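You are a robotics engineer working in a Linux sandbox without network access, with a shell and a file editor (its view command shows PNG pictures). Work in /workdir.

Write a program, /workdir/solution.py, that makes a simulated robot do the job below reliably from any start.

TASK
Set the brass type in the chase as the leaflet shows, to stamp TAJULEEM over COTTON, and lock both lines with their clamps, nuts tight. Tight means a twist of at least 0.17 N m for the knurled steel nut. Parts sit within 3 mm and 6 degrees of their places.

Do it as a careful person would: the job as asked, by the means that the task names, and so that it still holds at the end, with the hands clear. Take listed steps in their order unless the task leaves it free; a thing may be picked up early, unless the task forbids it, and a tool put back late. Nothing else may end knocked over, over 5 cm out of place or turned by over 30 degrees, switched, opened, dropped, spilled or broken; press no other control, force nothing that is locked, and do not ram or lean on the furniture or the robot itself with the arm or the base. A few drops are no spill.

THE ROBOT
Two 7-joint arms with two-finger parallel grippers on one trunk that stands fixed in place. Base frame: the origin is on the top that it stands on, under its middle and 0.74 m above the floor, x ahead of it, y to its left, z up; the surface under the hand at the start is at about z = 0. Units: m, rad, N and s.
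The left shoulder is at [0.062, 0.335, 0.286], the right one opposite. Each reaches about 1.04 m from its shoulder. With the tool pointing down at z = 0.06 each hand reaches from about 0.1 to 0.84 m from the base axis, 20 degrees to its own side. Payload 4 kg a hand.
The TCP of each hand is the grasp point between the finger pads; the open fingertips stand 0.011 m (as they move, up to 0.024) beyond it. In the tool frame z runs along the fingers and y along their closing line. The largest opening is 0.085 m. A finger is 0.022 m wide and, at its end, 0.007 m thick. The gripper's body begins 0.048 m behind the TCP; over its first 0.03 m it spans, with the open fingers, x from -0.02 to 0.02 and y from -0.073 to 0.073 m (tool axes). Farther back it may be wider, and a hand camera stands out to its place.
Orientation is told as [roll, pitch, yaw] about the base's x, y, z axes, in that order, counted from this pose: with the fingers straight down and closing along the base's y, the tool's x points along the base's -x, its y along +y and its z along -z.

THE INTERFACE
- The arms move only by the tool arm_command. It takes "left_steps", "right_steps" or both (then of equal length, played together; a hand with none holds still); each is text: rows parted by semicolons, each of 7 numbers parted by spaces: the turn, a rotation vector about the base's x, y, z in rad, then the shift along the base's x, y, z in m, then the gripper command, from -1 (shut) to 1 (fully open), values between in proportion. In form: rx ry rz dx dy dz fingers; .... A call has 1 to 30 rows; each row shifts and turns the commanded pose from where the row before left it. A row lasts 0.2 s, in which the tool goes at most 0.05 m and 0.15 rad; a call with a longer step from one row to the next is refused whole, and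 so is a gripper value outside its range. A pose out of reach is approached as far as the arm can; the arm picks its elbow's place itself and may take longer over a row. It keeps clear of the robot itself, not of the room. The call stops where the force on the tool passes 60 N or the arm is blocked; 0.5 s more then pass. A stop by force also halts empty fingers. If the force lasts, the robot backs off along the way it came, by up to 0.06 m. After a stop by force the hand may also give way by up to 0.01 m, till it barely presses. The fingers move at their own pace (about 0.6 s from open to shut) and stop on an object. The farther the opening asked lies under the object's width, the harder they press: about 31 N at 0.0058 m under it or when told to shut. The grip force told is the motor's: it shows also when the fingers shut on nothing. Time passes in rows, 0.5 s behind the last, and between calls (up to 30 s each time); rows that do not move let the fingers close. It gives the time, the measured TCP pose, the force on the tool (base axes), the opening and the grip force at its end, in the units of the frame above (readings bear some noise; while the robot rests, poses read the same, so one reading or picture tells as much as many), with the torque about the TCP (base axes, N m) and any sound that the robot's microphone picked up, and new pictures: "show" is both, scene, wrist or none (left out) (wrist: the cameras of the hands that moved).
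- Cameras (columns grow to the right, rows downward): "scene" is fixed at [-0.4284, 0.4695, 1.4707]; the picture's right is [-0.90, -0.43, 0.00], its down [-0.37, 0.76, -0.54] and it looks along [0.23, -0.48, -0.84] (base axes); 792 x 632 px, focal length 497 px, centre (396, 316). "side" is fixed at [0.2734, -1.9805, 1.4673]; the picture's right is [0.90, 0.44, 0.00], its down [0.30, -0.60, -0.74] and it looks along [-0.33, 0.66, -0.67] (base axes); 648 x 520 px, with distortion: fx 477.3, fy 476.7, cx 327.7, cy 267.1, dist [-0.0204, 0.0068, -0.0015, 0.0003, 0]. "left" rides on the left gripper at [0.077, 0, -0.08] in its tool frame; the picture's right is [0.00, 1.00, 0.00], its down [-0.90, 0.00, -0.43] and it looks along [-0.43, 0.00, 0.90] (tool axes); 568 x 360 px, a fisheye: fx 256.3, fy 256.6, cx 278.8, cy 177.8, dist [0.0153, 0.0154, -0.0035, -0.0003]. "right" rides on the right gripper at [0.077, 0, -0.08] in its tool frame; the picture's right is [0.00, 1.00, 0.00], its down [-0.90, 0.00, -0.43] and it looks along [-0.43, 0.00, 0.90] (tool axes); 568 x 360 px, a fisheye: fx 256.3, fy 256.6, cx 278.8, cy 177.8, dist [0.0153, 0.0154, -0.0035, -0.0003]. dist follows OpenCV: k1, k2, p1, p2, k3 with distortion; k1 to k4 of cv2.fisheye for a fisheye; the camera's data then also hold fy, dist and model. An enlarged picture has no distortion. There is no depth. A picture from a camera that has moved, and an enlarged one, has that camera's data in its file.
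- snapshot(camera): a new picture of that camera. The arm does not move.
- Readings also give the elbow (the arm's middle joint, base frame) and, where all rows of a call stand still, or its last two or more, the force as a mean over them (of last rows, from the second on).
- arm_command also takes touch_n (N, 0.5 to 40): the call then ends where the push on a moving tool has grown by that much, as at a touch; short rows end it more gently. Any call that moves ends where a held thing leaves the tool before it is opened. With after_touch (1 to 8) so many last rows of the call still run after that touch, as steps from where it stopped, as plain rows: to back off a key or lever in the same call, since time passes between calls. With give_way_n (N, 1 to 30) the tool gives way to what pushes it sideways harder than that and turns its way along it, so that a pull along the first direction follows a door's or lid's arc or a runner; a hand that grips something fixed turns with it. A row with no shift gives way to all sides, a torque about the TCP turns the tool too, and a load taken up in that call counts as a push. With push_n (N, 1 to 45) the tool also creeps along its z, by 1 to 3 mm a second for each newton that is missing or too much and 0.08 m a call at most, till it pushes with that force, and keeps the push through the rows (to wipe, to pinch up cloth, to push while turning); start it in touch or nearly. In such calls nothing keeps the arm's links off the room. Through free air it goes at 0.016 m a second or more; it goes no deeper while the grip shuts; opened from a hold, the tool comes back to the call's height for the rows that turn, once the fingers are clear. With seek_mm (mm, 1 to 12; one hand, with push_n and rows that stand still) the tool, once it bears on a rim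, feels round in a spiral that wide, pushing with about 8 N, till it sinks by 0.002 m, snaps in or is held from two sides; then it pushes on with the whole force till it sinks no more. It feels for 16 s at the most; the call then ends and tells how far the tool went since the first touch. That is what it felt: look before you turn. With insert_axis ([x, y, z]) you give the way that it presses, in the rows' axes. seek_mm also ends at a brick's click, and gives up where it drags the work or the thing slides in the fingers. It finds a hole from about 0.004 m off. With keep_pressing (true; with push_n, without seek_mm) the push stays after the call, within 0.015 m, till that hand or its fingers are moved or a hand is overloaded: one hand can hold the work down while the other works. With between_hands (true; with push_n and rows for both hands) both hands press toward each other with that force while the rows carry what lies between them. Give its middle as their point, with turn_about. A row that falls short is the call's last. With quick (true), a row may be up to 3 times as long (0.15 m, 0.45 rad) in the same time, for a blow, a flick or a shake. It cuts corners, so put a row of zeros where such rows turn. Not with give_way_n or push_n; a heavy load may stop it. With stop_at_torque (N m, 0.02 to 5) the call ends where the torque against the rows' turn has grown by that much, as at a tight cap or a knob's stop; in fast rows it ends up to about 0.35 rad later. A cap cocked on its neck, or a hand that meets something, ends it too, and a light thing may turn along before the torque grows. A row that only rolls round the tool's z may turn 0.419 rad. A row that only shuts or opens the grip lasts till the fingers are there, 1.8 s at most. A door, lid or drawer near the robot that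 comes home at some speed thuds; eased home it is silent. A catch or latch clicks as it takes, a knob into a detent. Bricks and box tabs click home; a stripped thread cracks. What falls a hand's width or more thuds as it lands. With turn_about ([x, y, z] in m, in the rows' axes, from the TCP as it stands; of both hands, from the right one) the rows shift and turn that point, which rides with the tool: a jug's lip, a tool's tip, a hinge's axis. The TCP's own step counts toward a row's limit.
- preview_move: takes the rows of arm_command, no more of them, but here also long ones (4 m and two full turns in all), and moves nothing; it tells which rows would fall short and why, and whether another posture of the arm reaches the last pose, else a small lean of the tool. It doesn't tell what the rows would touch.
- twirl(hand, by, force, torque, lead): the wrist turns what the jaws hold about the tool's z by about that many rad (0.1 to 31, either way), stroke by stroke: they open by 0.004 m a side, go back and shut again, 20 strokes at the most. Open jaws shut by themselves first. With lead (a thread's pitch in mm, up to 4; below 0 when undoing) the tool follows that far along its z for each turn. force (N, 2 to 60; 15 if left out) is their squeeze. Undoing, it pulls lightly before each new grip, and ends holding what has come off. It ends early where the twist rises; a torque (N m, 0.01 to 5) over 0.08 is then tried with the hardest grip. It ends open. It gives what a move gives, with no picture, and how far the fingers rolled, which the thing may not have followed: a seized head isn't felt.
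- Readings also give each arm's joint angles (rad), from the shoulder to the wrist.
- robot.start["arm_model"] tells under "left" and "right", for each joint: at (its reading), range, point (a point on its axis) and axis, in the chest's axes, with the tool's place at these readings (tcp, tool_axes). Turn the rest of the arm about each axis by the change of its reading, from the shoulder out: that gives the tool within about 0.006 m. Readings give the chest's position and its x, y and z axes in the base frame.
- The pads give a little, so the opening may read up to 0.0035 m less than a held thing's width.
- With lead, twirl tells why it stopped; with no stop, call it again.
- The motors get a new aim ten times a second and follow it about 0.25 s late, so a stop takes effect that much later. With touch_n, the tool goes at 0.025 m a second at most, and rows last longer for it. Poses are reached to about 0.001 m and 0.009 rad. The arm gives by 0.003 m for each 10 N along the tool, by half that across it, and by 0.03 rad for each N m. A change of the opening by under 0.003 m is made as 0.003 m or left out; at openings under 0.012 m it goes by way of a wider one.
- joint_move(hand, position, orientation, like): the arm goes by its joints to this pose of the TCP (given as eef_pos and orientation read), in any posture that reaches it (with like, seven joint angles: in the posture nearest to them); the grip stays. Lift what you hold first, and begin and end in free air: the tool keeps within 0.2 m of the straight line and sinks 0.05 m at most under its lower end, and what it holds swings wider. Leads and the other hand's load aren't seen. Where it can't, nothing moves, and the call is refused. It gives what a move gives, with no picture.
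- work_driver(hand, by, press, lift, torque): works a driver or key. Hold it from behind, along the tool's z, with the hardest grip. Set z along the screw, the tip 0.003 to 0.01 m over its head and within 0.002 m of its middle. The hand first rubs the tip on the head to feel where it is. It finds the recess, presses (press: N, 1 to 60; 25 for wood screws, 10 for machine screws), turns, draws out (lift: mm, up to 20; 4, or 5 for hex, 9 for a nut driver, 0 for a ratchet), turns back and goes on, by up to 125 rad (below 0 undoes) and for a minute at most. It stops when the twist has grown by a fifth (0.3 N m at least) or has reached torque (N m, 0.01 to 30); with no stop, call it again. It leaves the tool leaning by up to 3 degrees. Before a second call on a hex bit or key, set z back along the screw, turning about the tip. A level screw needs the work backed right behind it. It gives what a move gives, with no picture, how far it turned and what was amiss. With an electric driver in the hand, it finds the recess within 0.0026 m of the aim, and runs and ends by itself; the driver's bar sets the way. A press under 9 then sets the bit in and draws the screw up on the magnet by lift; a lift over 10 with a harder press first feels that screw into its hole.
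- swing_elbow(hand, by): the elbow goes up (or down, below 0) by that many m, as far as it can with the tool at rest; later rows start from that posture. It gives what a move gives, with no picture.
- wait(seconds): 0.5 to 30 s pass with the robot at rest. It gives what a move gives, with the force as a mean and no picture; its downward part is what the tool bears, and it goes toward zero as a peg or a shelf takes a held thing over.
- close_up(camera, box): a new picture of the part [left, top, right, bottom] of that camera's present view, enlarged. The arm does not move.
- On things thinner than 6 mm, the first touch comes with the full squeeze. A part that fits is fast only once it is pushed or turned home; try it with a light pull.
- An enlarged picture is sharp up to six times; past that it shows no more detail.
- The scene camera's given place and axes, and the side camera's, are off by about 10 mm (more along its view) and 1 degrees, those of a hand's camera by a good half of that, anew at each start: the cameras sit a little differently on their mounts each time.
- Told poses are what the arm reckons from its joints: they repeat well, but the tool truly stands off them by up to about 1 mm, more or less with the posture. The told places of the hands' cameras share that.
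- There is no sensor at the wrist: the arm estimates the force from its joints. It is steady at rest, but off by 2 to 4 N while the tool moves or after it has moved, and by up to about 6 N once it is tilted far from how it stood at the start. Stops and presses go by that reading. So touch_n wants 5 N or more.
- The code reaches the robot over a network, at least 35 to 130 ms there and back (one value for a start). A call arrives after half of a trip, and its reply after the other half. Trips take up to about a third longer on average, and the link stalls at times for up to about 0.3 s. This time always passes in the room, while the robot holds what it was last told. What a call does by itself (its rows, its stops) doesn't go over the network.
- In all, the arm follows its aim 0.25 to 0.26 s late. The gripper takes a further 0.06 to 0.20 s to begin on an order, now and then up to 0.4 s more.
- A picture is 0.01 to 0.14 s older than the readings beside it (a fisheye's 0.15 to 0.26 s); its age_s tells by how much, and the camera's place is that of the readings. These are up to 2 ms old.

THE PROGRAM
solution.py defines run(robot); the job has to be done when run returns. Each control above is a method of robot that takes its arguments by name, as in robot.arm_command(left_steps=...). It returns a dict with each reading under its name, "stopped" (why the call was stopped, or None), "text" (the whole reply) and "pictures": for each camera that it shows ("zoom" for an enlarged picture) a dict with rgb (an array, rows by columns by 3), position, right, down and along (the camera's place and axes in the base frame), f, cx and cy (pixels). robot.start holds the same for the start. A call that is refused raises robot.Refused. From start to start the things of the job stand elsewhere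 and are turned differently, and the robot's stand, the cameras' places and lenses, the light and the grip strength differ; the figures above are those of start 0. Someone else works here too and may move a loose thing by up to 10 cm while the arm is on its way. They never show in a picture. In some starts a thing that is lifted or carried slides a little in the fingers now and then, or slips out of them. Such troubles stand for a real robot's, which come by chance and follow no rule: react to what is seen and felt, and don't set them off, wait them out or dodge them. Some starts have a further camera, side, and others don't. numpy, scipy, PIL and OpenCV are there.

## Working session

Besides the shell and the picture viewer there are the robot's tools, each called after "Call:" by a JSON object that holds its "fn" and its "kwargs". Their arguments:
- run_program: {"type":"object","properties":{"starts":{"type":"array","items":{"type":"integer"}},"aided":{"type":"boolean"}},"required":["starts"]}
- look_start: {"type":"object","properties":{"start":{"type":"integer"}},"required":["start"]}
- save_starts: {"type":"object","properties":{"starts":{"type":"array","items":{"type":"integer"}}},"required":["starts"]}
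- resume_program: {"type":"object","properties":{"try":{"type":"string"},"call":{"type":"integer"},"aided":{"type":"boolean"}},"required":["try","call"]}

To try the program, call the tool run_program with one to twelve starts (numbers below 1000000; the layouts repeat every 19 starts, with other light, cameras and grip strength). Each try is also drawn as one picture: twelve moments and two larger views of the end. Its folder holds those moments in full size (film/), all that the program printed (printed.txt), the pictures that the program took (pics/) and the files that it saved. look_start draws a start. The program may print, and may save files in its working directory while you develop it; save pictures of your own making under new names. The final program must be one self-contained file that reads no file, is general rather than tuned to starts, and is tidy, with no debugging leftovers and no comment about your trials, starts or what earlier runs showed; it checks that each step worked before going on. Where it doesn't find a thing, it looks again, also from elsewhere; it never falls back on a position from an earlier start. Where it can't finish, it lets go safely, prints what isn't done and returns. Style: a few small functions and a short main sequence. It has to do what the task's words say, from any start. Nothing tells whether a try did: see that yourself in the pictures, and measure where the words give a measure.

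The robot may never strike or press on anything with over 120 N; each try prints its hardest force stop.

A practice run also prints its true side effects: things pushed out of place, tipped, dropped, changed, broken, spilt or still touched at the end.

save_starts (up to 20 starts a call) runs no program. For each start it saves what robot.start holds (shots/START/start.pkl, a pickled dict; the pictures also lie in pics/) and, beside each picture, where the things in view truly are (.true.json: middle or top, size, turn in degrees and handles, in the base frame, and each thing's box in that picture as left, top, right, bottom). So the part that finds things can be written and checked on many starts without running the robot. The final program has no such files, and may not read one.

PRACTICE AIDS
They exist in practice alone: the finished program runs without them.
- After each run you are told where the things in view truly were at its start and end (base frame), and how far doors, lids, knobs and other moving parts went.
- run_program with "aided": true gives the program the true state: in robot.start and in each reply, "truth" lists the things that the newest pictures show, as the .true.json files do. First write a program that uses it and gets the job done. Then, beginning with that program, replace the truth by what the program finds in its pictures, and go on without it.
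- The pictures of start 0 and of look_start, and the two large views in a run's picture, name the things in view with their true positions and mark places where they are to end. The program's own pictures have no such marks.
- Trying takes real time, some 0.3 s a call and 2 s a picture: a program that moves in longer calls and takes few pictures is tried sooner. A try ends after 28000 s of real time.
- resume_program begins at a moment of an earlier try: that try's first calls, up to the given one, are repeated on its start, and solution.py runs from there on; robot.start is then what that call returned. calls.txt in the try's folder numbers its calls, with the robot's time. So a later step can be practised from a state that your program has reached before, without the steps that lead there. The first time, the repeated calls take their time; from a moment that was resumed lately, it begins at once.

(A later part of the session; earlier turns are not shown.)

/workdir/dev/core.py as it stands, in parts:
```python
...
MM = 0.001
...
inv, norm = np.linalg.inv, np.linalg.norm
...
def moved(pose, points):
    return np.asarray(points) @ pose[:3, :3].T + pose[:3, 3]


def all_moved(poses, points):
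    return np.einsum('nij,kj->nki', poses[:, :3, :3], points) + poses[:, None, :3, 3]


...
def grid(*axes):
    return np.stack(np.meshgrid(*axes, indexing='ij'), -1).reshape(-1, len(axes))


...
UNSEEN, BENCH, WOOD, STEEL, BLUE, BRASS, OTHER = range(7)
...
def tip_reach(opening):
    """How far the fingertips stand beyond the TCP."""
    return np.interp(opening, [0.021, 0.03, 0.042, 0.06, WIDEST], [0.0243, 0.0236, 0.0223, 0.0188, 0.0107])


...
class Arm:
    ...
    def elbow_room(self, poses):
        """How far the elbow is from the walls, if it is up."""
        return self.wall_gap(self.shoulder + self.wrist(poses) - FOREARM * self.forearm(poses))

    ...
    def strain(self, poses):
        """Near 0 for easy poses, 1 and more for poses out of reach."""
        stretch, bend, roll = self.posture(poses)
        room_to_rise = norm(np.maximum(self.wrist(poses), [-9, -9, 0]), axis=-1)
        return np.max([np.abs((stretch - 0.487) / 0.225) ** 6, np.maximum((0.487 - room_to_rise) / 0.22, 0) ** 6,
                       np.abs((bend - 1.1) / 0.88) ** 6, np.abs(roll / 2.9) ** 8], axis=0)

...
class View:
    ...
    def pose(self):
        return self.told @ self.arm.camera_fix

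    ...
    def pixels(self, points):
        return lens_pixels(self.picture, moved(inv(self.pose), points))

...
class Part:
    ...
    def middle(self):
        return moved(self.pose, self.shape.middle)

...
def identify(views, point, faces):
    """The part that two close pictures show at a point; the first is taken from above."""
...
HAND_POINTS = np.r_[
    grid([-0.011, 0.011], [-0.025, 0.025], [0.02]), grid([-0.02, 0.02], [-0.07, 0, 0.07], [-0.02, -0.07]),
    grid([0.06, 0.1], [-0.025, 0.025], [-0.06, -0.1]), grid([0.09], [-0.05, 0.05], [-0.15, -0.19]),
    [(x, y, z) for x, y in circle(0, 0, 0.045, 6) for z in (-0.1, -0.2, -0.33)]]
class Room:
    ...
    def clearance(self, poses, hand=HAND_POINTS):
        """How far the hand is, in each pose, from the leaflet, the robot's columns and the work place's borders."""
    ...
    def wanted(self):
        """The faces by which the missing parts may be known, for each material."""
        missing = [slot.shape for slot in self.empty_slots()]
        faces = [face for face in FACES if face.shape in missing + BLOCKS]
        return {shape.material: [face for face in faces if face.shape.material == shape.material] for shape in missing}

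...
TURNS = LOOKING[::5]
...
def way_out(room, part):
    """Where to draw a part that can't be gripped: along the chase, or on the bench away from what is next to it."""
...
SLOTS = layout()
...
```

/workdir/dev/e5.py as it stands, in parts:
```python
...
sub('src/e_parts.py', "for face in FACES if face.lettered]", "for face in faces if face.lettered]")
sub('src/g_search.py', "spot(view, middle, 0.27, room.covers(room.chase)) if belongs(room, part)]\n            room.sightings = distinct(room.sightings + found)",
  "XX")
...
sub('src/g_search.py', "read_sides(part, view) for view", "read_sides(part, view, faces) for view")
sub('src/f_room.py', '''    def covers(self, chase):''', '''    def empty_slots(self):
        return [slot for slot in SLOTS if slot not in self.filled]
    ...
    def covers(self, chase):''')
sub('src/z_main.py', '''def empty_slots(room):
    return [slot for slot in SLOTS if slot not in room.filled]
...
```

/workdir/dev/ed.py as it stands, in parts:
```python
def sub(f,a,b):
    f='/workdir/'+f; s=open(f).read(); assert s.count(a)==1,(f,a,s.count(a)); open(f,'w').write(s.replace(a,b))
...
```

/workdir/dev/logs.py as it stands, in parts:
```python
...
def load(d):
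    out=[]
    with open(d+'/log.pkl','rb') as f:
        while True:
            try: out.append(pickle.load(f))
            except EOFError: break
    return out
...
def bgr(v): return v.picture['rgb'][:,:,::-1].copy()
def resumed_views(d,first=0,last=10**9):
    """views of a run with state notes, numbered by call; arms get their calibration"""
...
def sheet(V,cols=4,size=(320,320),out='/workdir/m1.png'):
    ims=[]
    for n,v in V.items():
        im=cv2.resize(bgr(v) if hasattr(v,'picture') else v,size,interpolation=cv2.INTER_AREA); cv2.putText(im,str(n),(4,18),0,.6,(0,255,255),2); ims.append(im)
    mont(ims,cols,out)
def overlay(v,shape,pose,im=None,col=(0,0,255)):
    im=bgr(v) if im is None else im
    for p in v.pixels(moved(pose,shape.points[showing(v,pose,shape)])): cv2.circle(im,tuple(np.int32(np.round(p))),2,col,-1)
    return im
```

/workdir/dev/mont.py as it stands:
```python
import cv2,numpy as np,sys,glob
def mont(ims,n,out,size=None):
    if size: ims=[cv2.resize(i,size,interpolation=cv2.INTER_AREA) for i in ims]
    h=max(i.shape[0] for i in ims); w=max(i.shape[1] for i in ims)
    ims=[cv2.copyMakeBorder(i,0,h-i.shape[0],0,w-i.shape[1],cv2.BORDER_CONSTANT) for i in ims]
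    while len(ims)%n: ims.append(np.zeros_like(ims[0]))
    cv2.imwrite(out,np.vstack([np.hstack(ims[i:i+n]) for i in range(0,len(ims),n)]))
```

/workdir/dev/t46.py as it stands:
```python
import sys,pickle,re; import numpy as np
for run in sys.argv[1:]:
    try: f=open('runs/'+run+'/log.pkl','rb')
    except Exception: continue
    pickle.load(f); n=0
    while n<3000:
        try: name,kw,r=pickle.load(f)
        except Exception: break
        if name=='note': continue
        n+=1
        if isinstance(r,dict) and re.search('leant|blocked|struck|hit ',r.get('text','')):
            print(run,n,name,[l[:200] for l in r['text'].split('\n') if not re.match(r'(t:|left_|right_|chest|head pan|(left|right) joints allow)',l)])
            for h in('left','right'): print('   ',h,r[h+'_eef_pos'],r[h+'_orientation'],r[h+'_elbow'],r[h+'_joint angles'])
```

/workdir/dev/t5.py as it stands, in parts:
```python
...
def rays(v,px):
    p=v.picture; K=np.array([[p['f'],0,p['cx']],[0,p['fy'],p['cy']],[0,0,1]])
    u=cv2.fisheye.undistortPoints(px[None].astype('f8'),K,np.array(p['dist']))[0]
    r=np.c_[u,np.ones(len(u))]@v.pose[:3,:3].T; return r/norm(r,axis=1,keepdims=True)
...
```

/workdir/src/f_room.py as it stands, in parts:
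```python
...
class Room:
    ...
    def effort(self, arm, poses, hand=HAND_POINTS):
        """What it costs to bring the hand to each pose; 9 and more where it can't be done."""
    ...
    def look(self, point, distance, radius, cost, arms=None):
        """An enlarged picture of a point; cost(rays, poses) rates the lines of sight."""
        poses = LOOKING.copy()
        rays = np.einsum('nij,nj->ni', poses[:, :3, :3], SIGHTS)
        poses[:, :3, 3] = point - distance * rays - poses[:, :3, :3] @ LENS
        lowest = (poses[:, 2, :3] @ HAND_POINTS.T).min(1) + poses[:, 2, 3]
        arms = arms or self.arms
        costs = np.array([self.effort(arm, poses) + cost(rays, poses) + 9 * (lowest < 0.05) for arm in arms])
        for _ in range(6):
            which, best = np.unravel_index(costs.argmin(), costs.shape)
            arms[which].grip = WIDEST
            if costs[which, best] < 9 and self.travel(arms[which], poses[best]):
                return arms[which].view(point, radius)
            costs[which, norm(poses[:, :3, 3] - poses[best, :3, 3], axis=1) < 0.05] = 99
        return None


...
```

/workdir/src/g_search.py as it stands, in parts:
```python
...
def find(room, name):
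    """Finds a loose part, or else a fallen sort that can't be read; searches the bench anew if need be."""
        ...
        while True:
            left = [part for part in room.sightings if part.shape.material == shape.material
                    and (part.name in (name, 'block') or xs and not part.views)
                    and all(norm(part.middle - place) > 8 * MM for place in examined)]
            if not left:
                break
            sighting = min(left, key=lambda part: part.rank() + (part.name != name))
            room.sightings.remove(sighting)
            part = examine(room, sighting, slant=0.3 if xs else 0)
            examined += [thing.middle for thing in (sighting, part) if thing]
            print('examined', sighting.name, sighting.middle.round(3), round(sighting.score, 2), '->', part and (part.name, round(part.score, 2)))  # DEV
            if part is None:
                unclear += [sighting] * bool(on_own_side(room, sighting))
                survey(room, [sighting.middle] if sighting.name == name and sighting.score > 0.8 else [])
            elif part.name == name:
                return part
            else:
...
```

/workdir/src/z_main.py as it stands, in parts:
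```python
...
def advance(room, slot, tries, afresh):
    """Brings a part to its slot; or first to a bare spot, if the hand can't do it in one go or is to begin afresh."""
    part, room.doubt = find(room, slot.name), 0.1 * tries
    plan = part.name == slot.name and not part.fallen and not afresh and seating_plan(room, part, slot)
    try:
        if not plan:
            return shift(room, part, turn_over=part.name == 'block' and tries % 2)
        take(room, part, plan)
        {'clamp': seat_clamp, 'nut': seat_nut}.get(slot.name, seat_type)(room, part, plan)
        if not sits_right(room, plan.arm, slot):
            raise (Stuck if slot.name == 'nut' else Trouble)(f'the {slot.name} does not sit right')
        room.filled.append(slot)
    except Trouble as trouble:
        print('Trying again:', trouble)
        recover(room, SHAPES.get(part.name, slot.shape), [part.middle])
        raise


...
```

```bash
cd /workdir; grep -E 'calibration|^==|examined L|shift|drag|Trying|Stopped' runs/056_start204/printed.txt | cut -c1-170; cat > dev/t55.py <<'E'
import sys; sys.path.insert(0,'/workdir/dev')
from logs import *
run=sys.argv[1]
L=load('runs/'+run); first=[r[1] for n,k,r in L if n=='note' and r[0]=='state' and r[2]==4][0]
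room,V=resumed_views('runs/'+run,first,first+14)
room.filled=SLOTS[:4]
ks=list(V); print(ks,[V[k].arm.name for k in ks],[a.usable for a in room.arms])
faces=room.wanted()[BRASS]
part=identify([V[ks[0]],V[ks[2]]],np.array([0.063,0.034,0.02]),faces); part.views+=[V[ks[1]],V[ks[3]]]
print(part.name,part.score,part.middle.round(4),part.pose[2,:3].round(2))
way, cloud = way_out(room, part), moved(part.pose, part.shape.cloud)
top = cloud[norm((cloud - part.middle)[:, :2], axis=1) < 13 * MM, 2].max() + 1 * MM
poses = TURNS.copy()
tips = all_moved(poses, grid([-0.011, 0.011], [-0.007, 0.007], [tip_reach(0)]))
lowest = tips[..., 2:] < tips[..., 2:].min(1, keepdims=True) + 1 * MM
poses[:, :3, 3] = [*part.middle[:2], top] + 3 * MM * way - (tips * lowest).sum(1) / lowest.sum(1)
gap=room.clearance(poses,HAND_POINTS[4:]); print('way',way.round(2))
for k in np.argsort(-gap)[:14]:
    print(poses[k,:3,2].round(2),poses[k,:3,0].round(2),'gap %.4f'%gap[k],[(a.name[0],round(float(a.strain(poses[k])),2),round(float(a.elbow_room(poses[k])),2)) for a in room.arms])
ims={k:(overlay(V[k],part.shape,part.pose) if V[k].picture['rgb'].shape[0]>400 else bgr(V[k])) for k in ks[:6]}
sheet(ims,3,(500,500))
E
python3 dev/t55.py 053_start147; python3 dev/t55.py 056_start204
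```

```text
left calibration [0.546 0.538] [ 5.1  2.8 12.7] [-0.51 -0.64  0.4 ]
right calibration [0.561 0.553] [-7.3  7.5 16.1] [0.17 0.37 0.29]
== 0 T call 33 cpu 3
shift False [ 0.449 -0.085  0.001]
Trying again: the T is no longer where it was
== 1 A call 129 cpu 48
== 2 J call 158 cpu 50
shift False [ 0.449 -0.085  0.001]
== 3 U call 212 cpu 59
== 4 L call 241 cpu 61
examined L [0.063 0.031 0.015] 0.95 -> ('L', np.float64(0.61))
shift False None
Trying again: there is no way to take hold of the L
examined L [0.063 0.032 0.015] 0.95 -> ('L', np.float64(0.62))
shift False None
Trying again: the L is out of reach
examined L [0.063 0.032 0.015] 0.94 -> ('L', np.float64(0.63))
shift False None
Trying again: the L is out of reach
examined L [0.063 0.032 0.015] 0.94 -> ('L', np.float64(0.61))
shift False None
Trying again: the L is out of reach
Stopped, as the L could not be set. Not done: L, E, E, M, spacer, C, O, T, T, O, N, spacer, clamp, clamp, nut, nut
[250, 252, 253, 257, 258, 263] ['right', 'right', 'right', 'right', 'right', 'right'] [np.True_, np.True_]
[241, 243, 244, 248, 249, 251, 253, 254] ['right', 'right', 'right', 'right', 'right', 'right', 'right', 'right'] [np.True_, np.True_]Traceback (most recent call last):
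  File "/workdir/dev/t55.py", line 9, in <module>
    part=identify([V[ks[0]],V[ks[2]]],np.array([0.063,0.034,0.02]),faces); part.views+=[V[ks[1]],V[ks[3]]]
                                                                           ^^^^^^^^^^
AttributeError: 'NoneType' object has no attribute 'views'
Traceback (most recent call last):
  File "/workdir/dev/t55.py", line 9, in <module>
    part=identify([V[ks[0]],V[ks[2]]],np.array([0.063,0.034,0.02]),faces); part.views+=[V[ks[1]],V[ks[3]]]
                                                                           ^^^^^^^^^^
AttributeError: 'NoneType' object has no attribute 'views'
```

View /workdir/m1.png

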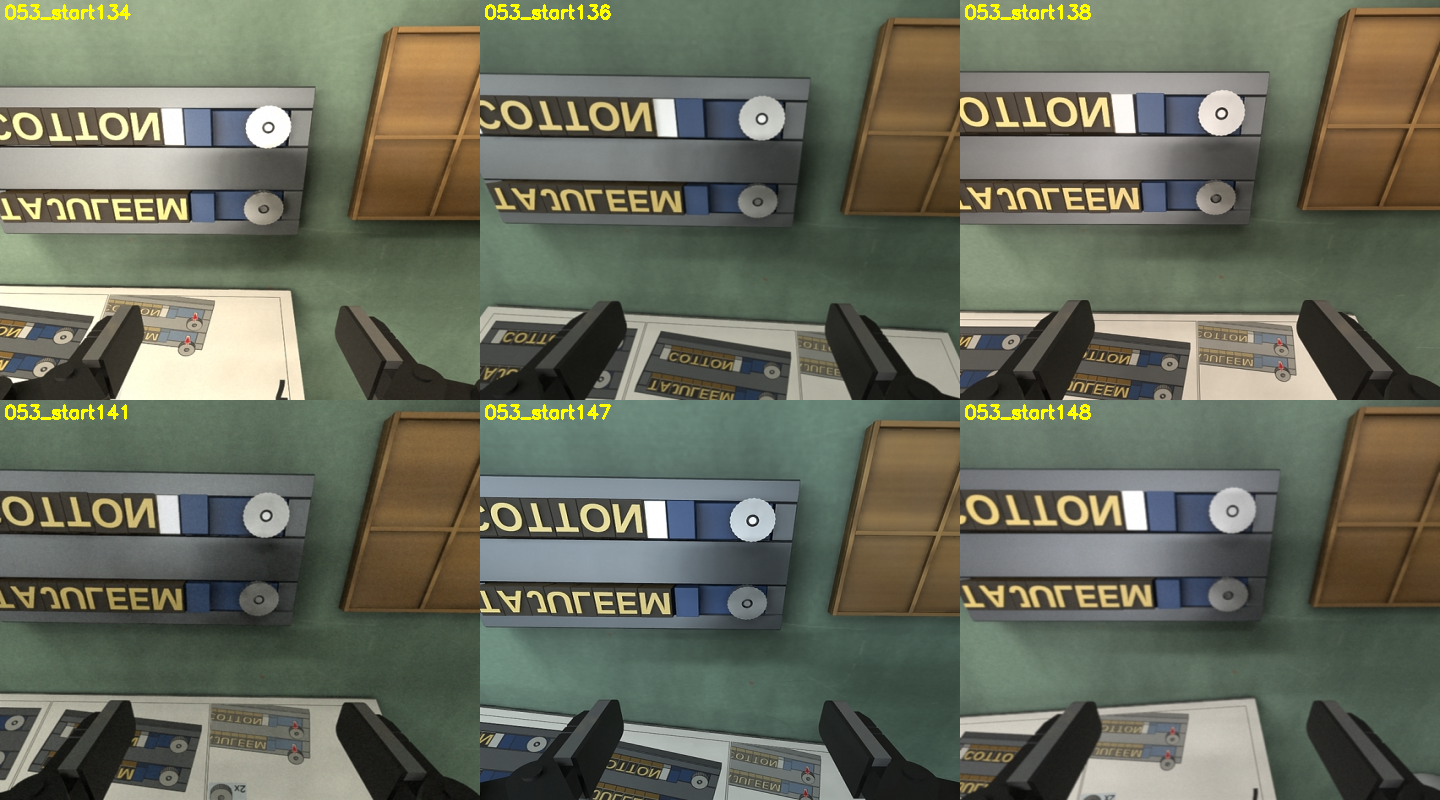

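```bash
cd /workdir; sed -i 's/ks=list(V);/ks=list(V)[1:];/' dev/t55.py; python3 dev/t55.py 053_start147; cp m1.png m2.png; python3 dev/t55.py 056_start204
```

```text
[252, 253, 257, 258, 263] ['right', 'right', 'right', 'right', 'right'] [np.True_, np.True_]
L 0.8472637327211161 [0.0626 0.0348 0.0205] [-0.06 -0.15  0.99]
way [0.1 1.  0. ]
[-0.4  -0.4  -0.83] [ 0.38  0.75 -0.55] gap 0.0075 [('l', 3.95, 0.32), ('r', 0.0, 0.38)]
[-0.4  -0.4  -0.83] [ 0.75  0.38 -0.55] gap 0.0069 [('l', 3.33, 0.32), ('r', 0.0, 0.39)]
[-0.56  0.   -0.83] [ 0.83 -0.   -0.56] gap 0.0051 [('l', 0.06, 0.35), ('r', 0.0, 0.43)]
[-0.56 -0.   -0.83] [ 0.71  0.5  -0.49] gap 0.0039 [('l', 0.07, 0.35), ('r', 0.0, 0.43)]
[-0.   -0.56 -0.83] [ 0.5   0.71 -0.49] gap 0.0004 [('l', 20.57, 0.31), ('r', 0.0, 0.31)]
[ 0.21 -0.21 -0.96] [0.86 0.51 0.08] gap -0.0040 [('l', 1.79, 0.27), ('r', 0.0, 0.27)]
[ 0.4  -0.4  -0.83] [0.83 0.53 0.15] gap -0.0043 [('l', 4.4, 0.16), ('r', 0.0, 0.23)]
[-0.4  -0.4  -0.83] [ 0.91 -0.09 -0.4 ] gap -0.0048 [('l', 3.85, 0.32), ('r', 0.0, 0.38)]
[-0.   -0.56 -0.83] [ 0.87  0.41 -0.28] gap -0.0051 [('l', 20.99, 0.29), ('r', 0.0, 0.3)]
[-0.4  -0.4  -0.83] [-0.91  0.09  0.4 ] gap -0.0055 [('l', 3.85, 0.32), ('r', 0.05, 0.38)]
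[-0.4   0.4  -0.83] [ 0.91  0.09 -0.4 ] gap -0.0070 [('l', 0.0, 0.39), ('r', 0.73, 0.42)]
[-0.21 -0.21 -0.96] [ 0.47  0.84 -0.29] gap -0.0078 [('l', 1.56, 0.3), ('r', 0.0, 0.34)]
[-0.3   0.   -0.96] [ 0.96 -0.   -0.3 ] gap -0.0086 [('l', 0.21, 0.32), ('r', 0.02, 0.36)]
[-0.21 -0.21 -0.96] [ 0.84  0.47 -0.29] gap -0.0086 [('l', 1.32, 0.3), ('r', 0.0, 0.34)]
[243, 244, 248, 249, 251, 253, 254] ['right', 'right', 'right', 'right', 'right', 'right', 'right'] [np.True_, np.True_]
L 0.5905234387942047 [0.0556 0.0316 0.0204] [0.01 0.05 1.  ]
way [0.12 0.99 0.  ]
[-0.56  0.   -0.83] [ 0.83 -0.   -0.56] gap 0.0003 [('l', 0.07, 0.34), ('r', 0.0, 0.42)]
[-0.4  -0.4  -0.83] [ 0.38  0.75 -0.55] gap -0.0001 [('l', 4.06, 0.31), ('r', 0.0, 0.38)]
[-0.4  -0.4  -0.83] [ 0.75  0.38 -0.55] gap -0.0007 [('l', 3.43, 0.31), ('r', 0.0, 0.38)]
[-0.56 -0.   -0.83] [ 0.71  0.5  -0.49] gap -0.0037 [('l', 0.07, 0.33), ('r', 0.0, 0.42)]
[-0.   -0.56 -0.83] [ 0.5   0.71 -0.49] gap -0.0071 [('l', 19.58, 0.29), ('r', 0.0, 0.3)]
[-0.4  -0.4  -0.83] [ 0.91 -0.09 -0.4 ] gap -0.0108 [('l', 3.96, 0.31), ('r', 0.0, 0.38)]
[ 0.4  -0.4  -0.83] [0.83 0.53 0.15] gap -0.0112 [('l', 3.84, 0.15), ('r', 0.0, 0.22)]
[-0.   -0.56 -0.83] [ 0.87  0.41 -0.28] gap -0.0120 [('l', 19.86, 0.27), ('r', 0.0, 0.3)]
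[-0.4  -0.4  -0.83] [-0.91  0.09  0.4 ] gap -0.0120 [('l', 3.96, 0.31), ('r', 0.05, 0.38)]
[-0.3   0.   -0.96] [ 0.96 -0.   -0.3 ] gap -0.0126 [('l', 0.2, 0.31), ('r', 0.03, 0.35)]
[-0.4   0.4  -0.83] [ 0.91  0.09 -0.4 ] gap -0.0147 [('l', 0.0, 0.38), ('r', 0.93, 0.41)]
[-0.   -0.3  -0.96] [ 0.5   0.83 -0.26] gap -0.0149 [('l', 2.86, 0.29), ('r', 0.0, 0.3)]
[-0.  0. -1.] [ 1. -0. -0.] gap -0.0151 [('l', 0.35, 0.3), ('r', 0.11, 0.3)]
[-0.21 -0.21 -0.96] [ 0.47  0.84 -0.29] gap -0.0155 [('l', 1.51, 0.29), ('r', 0.0, 0.33)]
```

View /workdir/m1.png

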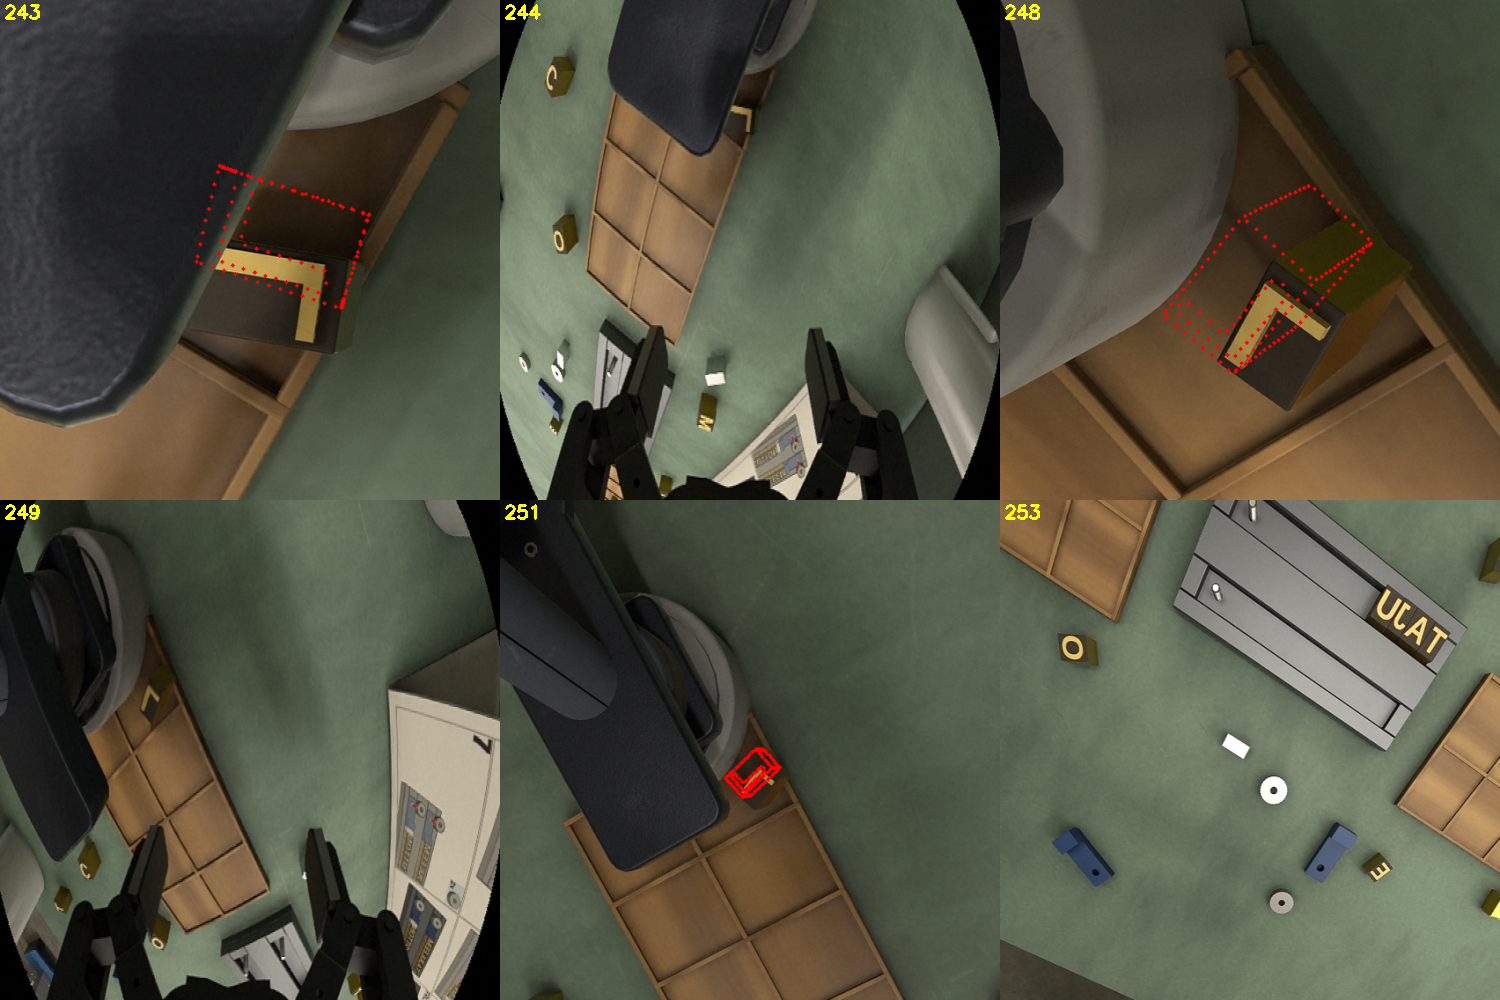

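```bash
cd /workdir; cat > /tmp/e.py <<'E'
import sys; sys.path.insert(0,'/workdir/dev')
from ed import *
sub('src/f_room.py','''        arms = arms or self.arms
        costs = np.array([self.effort(arm, poses) + cost(rays, poses) + 9 * (lowest < 0.05) for arm in arms])
''','''        behind_post = norm(point[:2] + rays[:, :2] * (0.1 - point[2]) / rays[:, 2:], axis=1) < 0.085
        arms, common = arms or self.arms, cost(rays, poses) + 9 * (lowest < 0.05) + 2 * behind_post
        costs = np.array([self.effort(arm, poses) + common for arm in arms])
''')
sub('src/g_search.py','''slant=0.3 if xs else 0)''','''slant=0.3 if xs or room.doubt else 0)''')
sub('src/z_main.py','''    part, room.doubt = find(room, slot.name), 0.1 * tries
''','''    room.doubt = 0.1 * tries
    part = find(room, slot.name)
''')
E
python3 /tmp/e.py; dev/build.sh try1.py; printf 'LAST = 5\n' >> solution.py; grep -h examined runs/05[13]*/printed.txt | grep -oP "\('\w+', np.float64\(\K[0-9.]+" | sort -n | awk '{a[NR]=$1}END{print NR, a[1],a[2],a[3],a[5],a[10],a[int(NR/2)]}'
```

```text
1858 dev/core.py
345 0.63 0.72 0.74 0.75 0.77 0.87
```

Call:
{"fn": "run_program", "kwargs": {"starts": [204,223,242,261]}}

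```text
start 204: the program ran to its end; ended at 718 s after 427 calls; force stops 0; side effects: none; picture: runs/057_start204/film.png
truly, at the start (base frame, m): brass t letter middle [0.461, 0.099, 0.012], turned 22.0 degrees; brass a letter middle [0.374, 0.091, 0.012], turned 48.0 degrees; brass u letter middle [0.266, -0.133, 0.012], turned 5.0 degrees; brass l letter middle [0.063, 0.034, 0.021], turned -159.0 degrees; brass e letter middle [0.526, -0.13, 0.012], turned -18.0 degrees; brass e letter middle [0.634, 0.014, 0.02], turned 80.0 degrees; brass m letter middle [0.277, 0.103, 0.012], turned 10.0 degrees; blue wedge clamp middle [0.279, -0.266, 0.01], turned 152.0 degrees; blank spacer middle [0.228, 0.093, 0.01], turned -140.0 degrees; brass c letter middle [0.115, -0.142, 0.012], turned -112.0 degrees; brass o letter middle [0.52, 0.106, 0.012], turned -76.0 degrees; brass t letter middle [0.043, -0.209, 0.012], turned 151.0 degrees; brass t letter middle [0.635, -0.251, 0.012], turned -27.0 degrees; brass o letter middle [0.217, -0.107, 0.012], turned -63.0 degrees; brass n letter middle [0.655, -0.101, 0.011], turned -167.0 degrees; blank spacer middle [0.357, -0.105, 0.01], turned 90.0 degrees
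truly, at the end (base frame, m): brass t letter middle [0.461, 0.099, 0.012], turned 22.0 degrees; brass a letter middle [0.434, 0.031, 0.02], turned 0.0 degrees; brass j letter middle [0.42, 0.031, 0.02], turned 0.0 degrees; brass u letter middle [0.406, 0.031, 0.02], turned 0.0 degrees; brass l letter middle [0.392, 0.031, 0.02], turned 0.0 degrees; brass e letter middle [0.526, -0.13, 0.012], turned -18.0 degrees; brass e letter middle [0.634, 0.014, 0.02], turned 80.0 degrees; brass m letter middle [0.277, 0.103, 0.012], turned 10.0 degrees; blue wedge clamp middle [0.279, -0.266, 0.01], turned 152.0 degrees; blank spacer middle [0.228, 0.093, 0.01], turned -140.0 degrees; brass c letter middle [0.115, -0.142, 0.012], turned -112.0 degrees; brass o letter middle [0.52, 0.106, 0.012], turned -76.0 degrees; brass t letter middle [0.009, -0.17, 0.012], turned 155.0 degrees; brass t letter middle [0.449, 0.031, 0.02], turned 0.0 degrees; brass o letter middle [0.217, -0.107, 0.012], turned -63.0 degrees; brass n letter middle [0.655, -0.101, 0.011], turned -167.0 degrees

start 223: the program ran to its end; ended at 1428 s after 820 calls; force stops 0; side effects: none; picture: runs/057_start223/film.png
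truly, at the start (base frame, m): brass t letter middle [0.461, 0.099, 0.012], turned 22.0 degrees; brass a letter middle [0.374, 0.091, 0.012], turned 48.0 degrees; brass u letter middle [0.266, -0.133, 0.012], turned 5.0 degrees; brass l letter middle [0.063, 0.034, 0.021], turned -159.0 degrees; brass e letter middle [0.526, -0.13, 0.012], turned -18.0 degrees; brass e letter middle [0.634, 0.014, 0.02], turned 80.0 degrees; brass m letter middle [0.277, 0.103, 0.012], turned 10.0 degrees; blue wedge clamp middle [0.279, -0.266, 0.01], turned 152.0 degrees; blank spacer middle [0.228, 0.093, 0.01], turned -140.0 degrees; brass c letter middle [0.115, -0.142, 0.012], turned -112.0 degrees; brass o letter middle [0.52, 0.106, 0.012], turned -76.0 degrees; brass t letter middle [0.043, -0.209, 0.012], turned 151.0 degrees; brass t letter middle [0.635, -0.251, 0.012], turned -27.0 degrees; brass o letter middle [0.217, -0.107, 0.012], turned -63.0 degrees; brass n letter middle [0.655, -0.101, 0.011], turned -167.0 degrees; blank spacer middle [0.357, -0.105, 0.01], turned 90.0 degrees
truly, at the end (base frame, m): brass t letter middle [0.461, 0.099, 0.012], turned 22.0 degrees; brass a letter middle [0.434, 0.031, 0.02], turned 0.0 degrees; brass j letter middle [0.42, 0.031, 0.02], turned 0.0 degrees; brass u letter middle [0.406, 0.031, 0.02], turned 0.0 degrees; brass l letter middle [0.392, 0.031, 0.02], turned 0.0 degrees; brass e letter middle [0.526, -0.13, 0.012], turned -18.0 degrees; brass e letter middle [0.634, 0.014, 0.02], turned 80.0 degrees; brass m letter middle [0.277, 0.103, 0.012], turned 10.0 degrees; blue wedge clamp middle [0.279, -0.266, 0.01], turned 152.0 degrees; blank spacer middle [0.228, 0.093, 0.01], turned -140.0 degrees; brass c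 letter middle [0.115, -0.142, 0.012], turned -112.0 degrees; brass o letter middle [0.52, 0.106, 0.012], turned -76.0 degrees; brass t letter middle [0.449, 0.031, 0.02], turned 0.0 degrees; brass t letter middle [0.635, -0.251, 0.012], turned -27.0 degrees; brass o letter middle [0.217, -0.107, 0.012], turned -63.0 degrees; brass n letter middle [0.655, -0.101, 0.011], turned -167.0 degrees

start 242: the program ran to its end; ended at 940 s after 540 calls; force stops 0; side effects: none; picture: runs/057_start242/film.png
truly, at the start (base frame, m): brass t letter middle [0.461, 0.099, 0.012], turned 22.0 degrees; brass a letter middle [0.374, 0.091, 0.012], turned 48.0 degrees; brass j letter middle [0.008, 0.133, 0.012], turned -144.0 degrees; brass u letter middle [0.266, -0.133, 0.012], turned 5.0 degrees; brass e letter middle [0.526, -0.13, 0.012], turned -18.0 degrees; brass e letter middle [0.634, 0.014, 0.02], turned 80.0 degrees; brass m letter middle [0.277, 0.103, 0.012], turned 10.0 degrees; blue wedge clamp middle [0.279, -0.266, 0.01], turned 152.0 degrees; blank spacer middle [0.228, 0.093, 0.01], turned -140.0 degrees; brass c letter middle [0.115, -0.142, 0.012], turned -112.0 degrees; brass o letter middle [0.52, 0.106, 0.012], turned -76.0 degrees; brass t letter middle [0.043, -0.209, 0.012], turned 151.0 degrees; brass t letter middle [0.635, -0.251, 0.012], turned -27.0 degrees; brass o letter middle [0.217, -0.107, 0.012], turned -63.0 degrees; brass n letter middle [0.655, -0.101, 0.011], turned -167.0 degrees; blank spacer middle [0.357, -0.105, 0.01], turned 90.0 degrees
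truly, at the end (base frame, m): brass t letter middle [0.461, 0.099, 0.012], turned 22.0 degrees; brass a letter middle [0.434, 0.031, 0.02], turned 0.0 degrees; brass j letter middle [0.42, 0.031, 0.02], turned 0.0 degrees; brass u letter middle [0.406, 0.031, 0.02], turned 0.0 degrees; brass l letter middle [0.392, 0.031, 0.02], turned 0.0 degrees; brass e letter middle [0.526, -0.13, 0.012], turned -18.0 degrees; brass e letter middle [0.634, 0.014, 0.02], turned 80.0 degrees; brass m letter middle [0.277, 0.103, 0.012], turned 10.0 degrees; blue wedge clamp middle [0.279, -0.266, 0.01], turned 152.0 degrees; blank spacer middle [0.228, 0.093, 0.01], turned -140.0 degrees; brass c letter middle [0.084, -0.098, 0.012], turned -114.0 degrees; brass o letter middle [0.52, 0.106, 0.012], turned -76.0 degrees; brass t letter middle [0.449, 0.031, 0.02], turned 0.0 degrees; brass t letter middle [0.635, -0.251, 0.012], turned -27.0 degrees; brass o letter middle [0.217, -0.107, 0.012], turned -63.0 degrees; brass n letter middle [0.655, -0.101, 0.011], turned -167.0 degrees

start 261: the program ran to its end; ended at 955 s after 583 calls; force stops 0; side effects: none; picture: runs/057_start261/film.png
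truly, at the start (base frame, m): brass t letter middle [0.461, 0.099, 0.012], turned 22.0 degrees; brass a letter middle [0.374, 0.091, 0.012], turned 48.0 degrees; brass j letter middle [0.008, 0.133, 0.012], turned -144.0 degrees; brass u letter middle [0.266, -0.133, 0.012], turned 5.0 degrees; brass l letter middle [0.063, 0.034, 0.021], turned -159.0 degrees; brass e letter middle [0.526, -0.13, 0.012], turned -18.0 degrees; brass e letter middle [0.634, 0.014, 0.02], turned 80.0 degrees; brass m letter middle [0.277, 0.103, 0.012], turned 10.0 degrees; blue wedge clamp middle [0.279, -0.266, 0.01], turned 152.0 degrees; blank spacer middle [0.228, 0.093, 0.01], turned -140.0 degrees; brass c letter middle [0.115, -0.142, 0.012], turned -112.0 degrees; brass o letter middle [0.52, 0.106, 0.012], turned -76.0 degrees; brass t letter middle [0.043, -0.209, 0.012], turned 151.0 degrees; brass t letter middle [0.635, -0.251, 0.012], turned -27.0 degrees; brass o letter middle [0.217, -0.107, 0.012], turned -63.0 degrees; brass n letter middle [0.655, -0.101, 0.011], turned -167.0 degrees
truly, at the end (base frame, m): brass t letter middle [0.461, 0.099, 0.012], turned 22.0 degrees; brass a letter middle [0.434, 0.031, 0.02], turned 0.0 degrees; brass j letter middle [0.42, 0.031, 0.02], turned 0.0 degrees; brass u letter middle [0.406, 0.031, 0.02], turned 0.0 degrees; brass l letter middle [0.393, 0.031, 0.02], turned 0.0 degrees; brass e letter middle [0.526, -0.13, 0.012], turned -18.0 degrees; brass e letter middle [0.634, 0.014, 0.02], turned 80.0 degrees; brass m letter middle [0.277, 0.103, 0.012], turned 10.0 degrees; blue wedge clamp middle [0.279, -0.266, 0.01], turned 152.0 degrees; blank spacer middle [0.228, 0.093, 0.01], turned -140.0 degrees; brass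 c letter middle [0.115, -0.142, 0.012], turned -112.0 degrees; brass o letter middle [0.52, 0.106, 0.012], turned -76.0 degrees; brass t letter middle [0.449, 0.031, 0.02], turned 0.0 degrees; brass t letter middle [0.635, -0.251, 0.012], turned -27.0 degrees; brass o letter middle [0.217, -0.106, 0.012], turned -63.0 degrees; brass n letter middle [0.655, -0.101, 0.011], turned -167.0 degrees
```

```bash
cd /workdir; python3 dev/story.py $(cd runs; ls -d 057*) | cut -c1-1500; python3 dev/t46.py $(cd runs; ls -d 057*); for r in 223 261; do sed -n '/== 4 L/,$p' runs/057_start$r/printed.txt | grep -E 'examined|shift|drag|Trying|take' | cut -c1-140; done
```

```text
## 057_start204 lcal0.543 rcal0.563 
0T@33: T shift L1.3 !T is no longer where it was; loc0.35 [0.26 @1,-44,26] T R1.1 
1A@140: A R0.8 
2J@169: J shift R1.5 J R1.0 
3U@222: U R1.2 
4L@251: L shift-NONE !there is no way to take hold of L; loc0.26 L shift-NONE drag right 1.21 [0.1 1.  0. ] [-0.4  -0.4  -0.83] [ 0.75  0.38 -0.55] !there is no way to take hold of L; loc0.25 block>L shift R3.4 L shift L2.7 L L1.3 Stopped, as practice ends here. Not done: E, E, M, spacer, C, O, T, T, O, N, spacer, clamp, clamp, nut, nut
## 057_start223 lcal0.508 rcal0.573 
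0T@35: T shift L1.4 T L1.1 
1A@130: A L0.9 
2J@159: J shift R1.5 J R1.0 
3U@216: U R1.1 
4L@245: L shift-NONE !there is no way to take hold of L; loc0.32 L shift-NONE drag right 1.17 [0.1 1.  0. ] [-0.56  0.   -0.83] [ 0.83 -0.   -0.56] !there is no way to take hold of L; loc0.29 L shift-NONE drag right 1.15 [0.1 1.  0. ] [-0.56  0.   -0.83] [ 0.83 -0.   -0.56] !there is no way to take hold of L; loc0.28 L shift-NONE drag right 1.28 [0.1 1.  0. ] [-0.56  0.   -0.83] [ 0.83 -0.   -0.56] !there is no way to take hold of L; loc0.27 L shift-NONE drag right 1.21 [-0.04  1.    0.  ] [-0.4  -0.4  -0.83] [ 0.75  0.38 -0.55] !there is no way to take hold of L; loc0.27 block>L shift-NONE drag right 0.89 [ 0.98 -0.2   0.  ] [-0.21 -0.21 -0.96] [ 0.47  0.84 -0.29] !there is no way to take hold of L; loc0.27 block block>0 block>N block>O block>0 block>T block>O block>0 block>0 shift R2.9 !block is no longer where it was; loc0.29 block shiftT R3.4 !block is no longer where it was; loc0.26 block shift R3.1 !block is no longer where it was; loc0.29 block>L shift R4.1 L shift R2.5 L R2.6 Stopped, as practice ends here. Not done: E, E, M, spacer, C, O, T, T, O, N, spacer, clamp, clamp, nut, nut
## 057_start242 lcal0.545 rcal0.568 
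0T@34: T shift L1.3 T L1.0 
1A@126: A L0.8 
2J@155: J shift R1.5 J R1.0 
3U@213: U R1.0 
4L@242: L shift-NONE !there is no way to take hold of L; loc0.28 L shift-NONE drag right 1.2 [0.1 1.  0. ] [-0.4  -0.4  -0.83] [ 0.75  0.38 -0.55] !there is no way to take hold of L; loc0.27 L shift-NONE drag right 1.23 [0.1  0.99 0.  ] [-0.4  -0.4  -0.83] [ 0.75  0.38 -0.55] !there is no way to take hold of L; loc0.27 block>L shift-NONE drag right 0.91 [ 0.98 -0.2   0.  ] [-0.4  -0.4  -0.83] [ 0.38  0.75 -0.55] !there is no way to take hold of L; loc0.3 block>L shift-NONE drag right 1.11 [0.25 0.97 0.  ] [-0.   -0.3  -0.96] [ 0.5   0.83 -0.26] !there is no way to take hold of L; loc0.26 block>L shift R3.1 L R1.8 Stopped, as practice ends here. Not done: E, E, M, spacer, C, O, T, T, O, N, spacer, clamp, clamp, nut, nut
## 057_start261 lcal0.583 rcal0.553 
0T@63: T shift L3.6 T shift R0.8 T R1.0 
1A@198: A L1.6 
2J@237: J shift R1.5 J R1.0 
3U@296: U R1.1 
4L@325: L shift-NONE !there is no way to take hold of L; loc0.32 L shift-NONE drag right 1.1 [0.1 1.  0. ] [-0.56  0.   -0.83] [ 0.83 -0.   -0.56] !there is no way to take hold of L; loc0.32 L shift-NONE drag right 1.22 [0.1 1.  0. ] [-0.4  -0.4  -0.83] [ 0.75  0.38 -0.55] !there is no way to take hold of L; loc0.33 L>0 block>L shift R4.0 L shift R2.3 L R1.2 Stopped, as practice ends here. Not done: E, E, M, spacer, C, O, T, T, O, N, spacer, clamp, clamp, nut, nut
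examined L [0.061 0.03  0.015] 0.95 -> ('L', np.float64(0.86))
shift False None
Trying again: there is no way to take hold of the L
examined L [0.06  0.033 0.015] 0.92 -> ('L', np.float64(0.88))
shift False None
drag right 1.17 [0.1 1.  0. ] [-0.56  0.   -0.83] [ 0.83 -0.   -0.56]
Trying again: there is no way to take hold of the L
examined L [0.063 0.032 0.015] 0.94 -> ('L', np.float64(0.87))
shift False None
drag right 1.15 [0.1 1.  0. ] [-0.56  0.   -0.83] [ 0.83 -0.   -0.56]
Trying again: there is no way to take hold of the L
examined L [0.063 0.033 0.015] 0.94 -> ('L', np.float64(0.88))
shift False None
drag right 1.28 [0.1 1.  0. ] [-0.56  0.   -0.83] [ 0.83 -0.   -0.56]
Trying again: there is no way to take hold of the L
examined L [0.064 0.034 0.015] 0.95 -> ('L', np.float64(0.85))
shift False None
drag right 1.21 [-0.04  1.    0.  ] [-0.4  -0.4  -0.83] [ 0.75  0.38 -0.55]
Trying again: there is no way to take hold of the L
examined block [0.06  0.067 0.014] 0.9 -> ('L', np.float64(0.78))
shift False None
drag right 0.89 [ 0.98 -0.2   0.  ] [-0.21 -0.21 -0.96] [ 0.47  0.84 -0.29]
Trying again: there is no way to take hold of the L
examined block [0.07  0.066 0.014] 0.9 -> ('block', np.float64(0.8))
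examined block [ 0.283 -0.123  0.014] 0.86 -> None
examined block [ 0.655 -0.1    0.014] 0.82 -> ('N', np.float64(0.81))
examined block [0.507 0.091 0.014] 0.79 -> ('O', np.float64(0.86))
examined block [ 0.051 -0.194  0.014] 0.76 -> None
examined block [0.464 0.081 0.014] 0.73 -> ('T', np.float64(0.89))
examined block [ 0.211 -0.091  0.014] 0.7 -> ('O', np.float64(0.84))
examined block [ 0.79  -0.106  0.014] 0.69 -> None
examined block [ 0.841 -0.105  0.014] 0.69 -> None
shift 0 [ 0.449 -0.085  0.001]
take right 2.94 seen 0.09 [ 0.3 -0.3 -0.6]
Trying again: the block is no longer where it was
examined block [0.07  0.065 0.014] 0.9 -> ('block', np.float64(0.78))
shift 1 [ 0.449 -0.085  0.001]
take right 3.41 seen 0.06 [-0.5  1.1  0.8]
Trying again: the block is no longer where it was
examined block [0.07  0.065 0.014] 0.9 -> ('block', np.float64(0.78))
shift 0 [ 0.449 -0.085  0.001]
take right 3.06 seen 0.08 [0.  0.1 0.2]
Trying again: the block is no longer where it was
examined block [0.07  0.066 0.014] 0.9 -> ('L', np.float64(0.79))
shift False [ 0.295 -0.095  0.011]
take right 4.14 seen 0.8 [-0.2  0.1  0.3]
examined L [ 0.289 -0.085  0.011] 1.0 -> ('L', np.float64(0.74))
shift False [ 0.567 -0.102  0.005]
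take right 2.5 seen 0.9 [0.5 0.  0.4]
examined L [ 0.569 -0.106  0.015] 1.0 -> ('L', np.float64(0.92))
take right 2.62 seen 0.9 [-0.4  0.1  0.3]
examined L [0.062 0.031 0.015] 0.94 -> ('L', np.float64(0.86))
shift False None
Trying again: there is no way to take hold of the L
examined L [0.061 0.034 0.015] 0.88 -> ('L', np.float64(0.86))
shift False None
drag right 1.1 [0.1 1.  0. ] [-0.56  0.   -0.83] [ 0.83 -0.   -0.56]
Trying again: there is no way to take hold of the L
examined L [0.064 0.033 0.015] 0.93 -> ('L', np.float64(0.88))
shift False None
drag right 1.22 [0.1 1.  0. ] [-0.4  -0.4  -0.83] [ 0.75  0.38 -0.55]
Trying again: there is no way to take hold of the L
examined L [ 0.835 -0.137  0.015] 0.71 -> None
examined block [0.059 0.07  0.014] 0.9 -> ('L', np.float64(0.81))
shift False [ 0.253 -0.144  0.011]
take right 4.02 seen 0.75 [-0.2 -0.1  0.1]
examined L [ 0.247 -0.134  0.011] 1.0 -> ('L', np.float64(0.72))
shift False [ 0.443 -0.083  0.005]
take right 2.33 seen 0.84 [-0.2  0.2  0.1]
examined L [ 0.447 -0.085  0.015] 1.0 -> ('L', np.float64(0.91))
take right 1.2 seen 0.9 [-0.5  0.2 -0. ]
```

```bash
cd /workdir; cat > dev/t56.py <<'E'
import sys; sys.path.insert(0,'/workdir/dev')
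from logs import *
room,V=resumed_views('runs/057_start223',480,760); room.filled=SLOTS[:4]
p=np.array([0.07,0.066,0.01]); out={}
for n,v in V.items():
    h,w=v.picture['rgb'].shape[:2]; px=v.pixels(p)
    if h>400 and norm(v.pose[:3,3]-p)<0.22 and 0<px[0]<w and 0<px[1]<h: out[n]=v; print(n,norm(v.pose[:3,3]-p).round(3),(v.pose[:3,3]-p).round(2),round(v.arm.opening,3), v.fingers[0,0,1].round(3))
sheet(out,6,(260,260))
E
python3 dev/t56.py
```

```text
480 0.19 [-0.07  0.03  0.17] 0.031 0.043
496 0.182 [ 0.04 -0.11  0.14] 0.085 0.043
501 0.188 [0.12 0.01 0.14] 0.031 0.043
503 0.187 [0.01 0.12 0.14] 0.031 0.043
580 0.171 [0.14 0.   0.1 ] 0.031 0.015
598 0.186 [0.   0.   0.19] 0.031 0.043
601 0.183 [0.01 0.07 0.17] 0.031 0.043
604 0.186 [-0.07  0.03  0.17] 0.031 0.043
620 0.18 [ 0.04 -0.11  0.14] 0.085 0.043
624 0.18 [ 0.12 -0.    0.14] 0.085 0.043
629 0.183 [-0.    0.11  0.14] 0.031 0.043
638 0.169 [0.14 0.01 0.1 ] 0.031 0.015
657 0.186 [0.   0.   0.19] 0.031 0.043
660 0.183 [0.01 0.07 0.17] 0.031 0.043
663 0.188 [-0.07  0.03  0.17] 0.031 0.043
679 0.18 [ 0.04 -0.11  0.14] 0.085 0.043
684 0.187 [0.12 0.01 0.14] 0.031 0.043
686 0.186 [0.01 0.12 0.14] 0.031 0.043
695 0.17 [ 0.14 -0.    0.1 ] 0.031 0.015
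714 0.185 [0.04 0.04 0.18] 0.031 0.043
717 0.184 [-0.03  0.05  0.17] 0.031 0.043
720 0.182 [0.12 0.   0.14] 0.031 0.043
722 0.18 [0.   0.11 0.14] 0.031 0.043
729 0.169 [0.13 0.   0.1 ] 0.031 0.015
```

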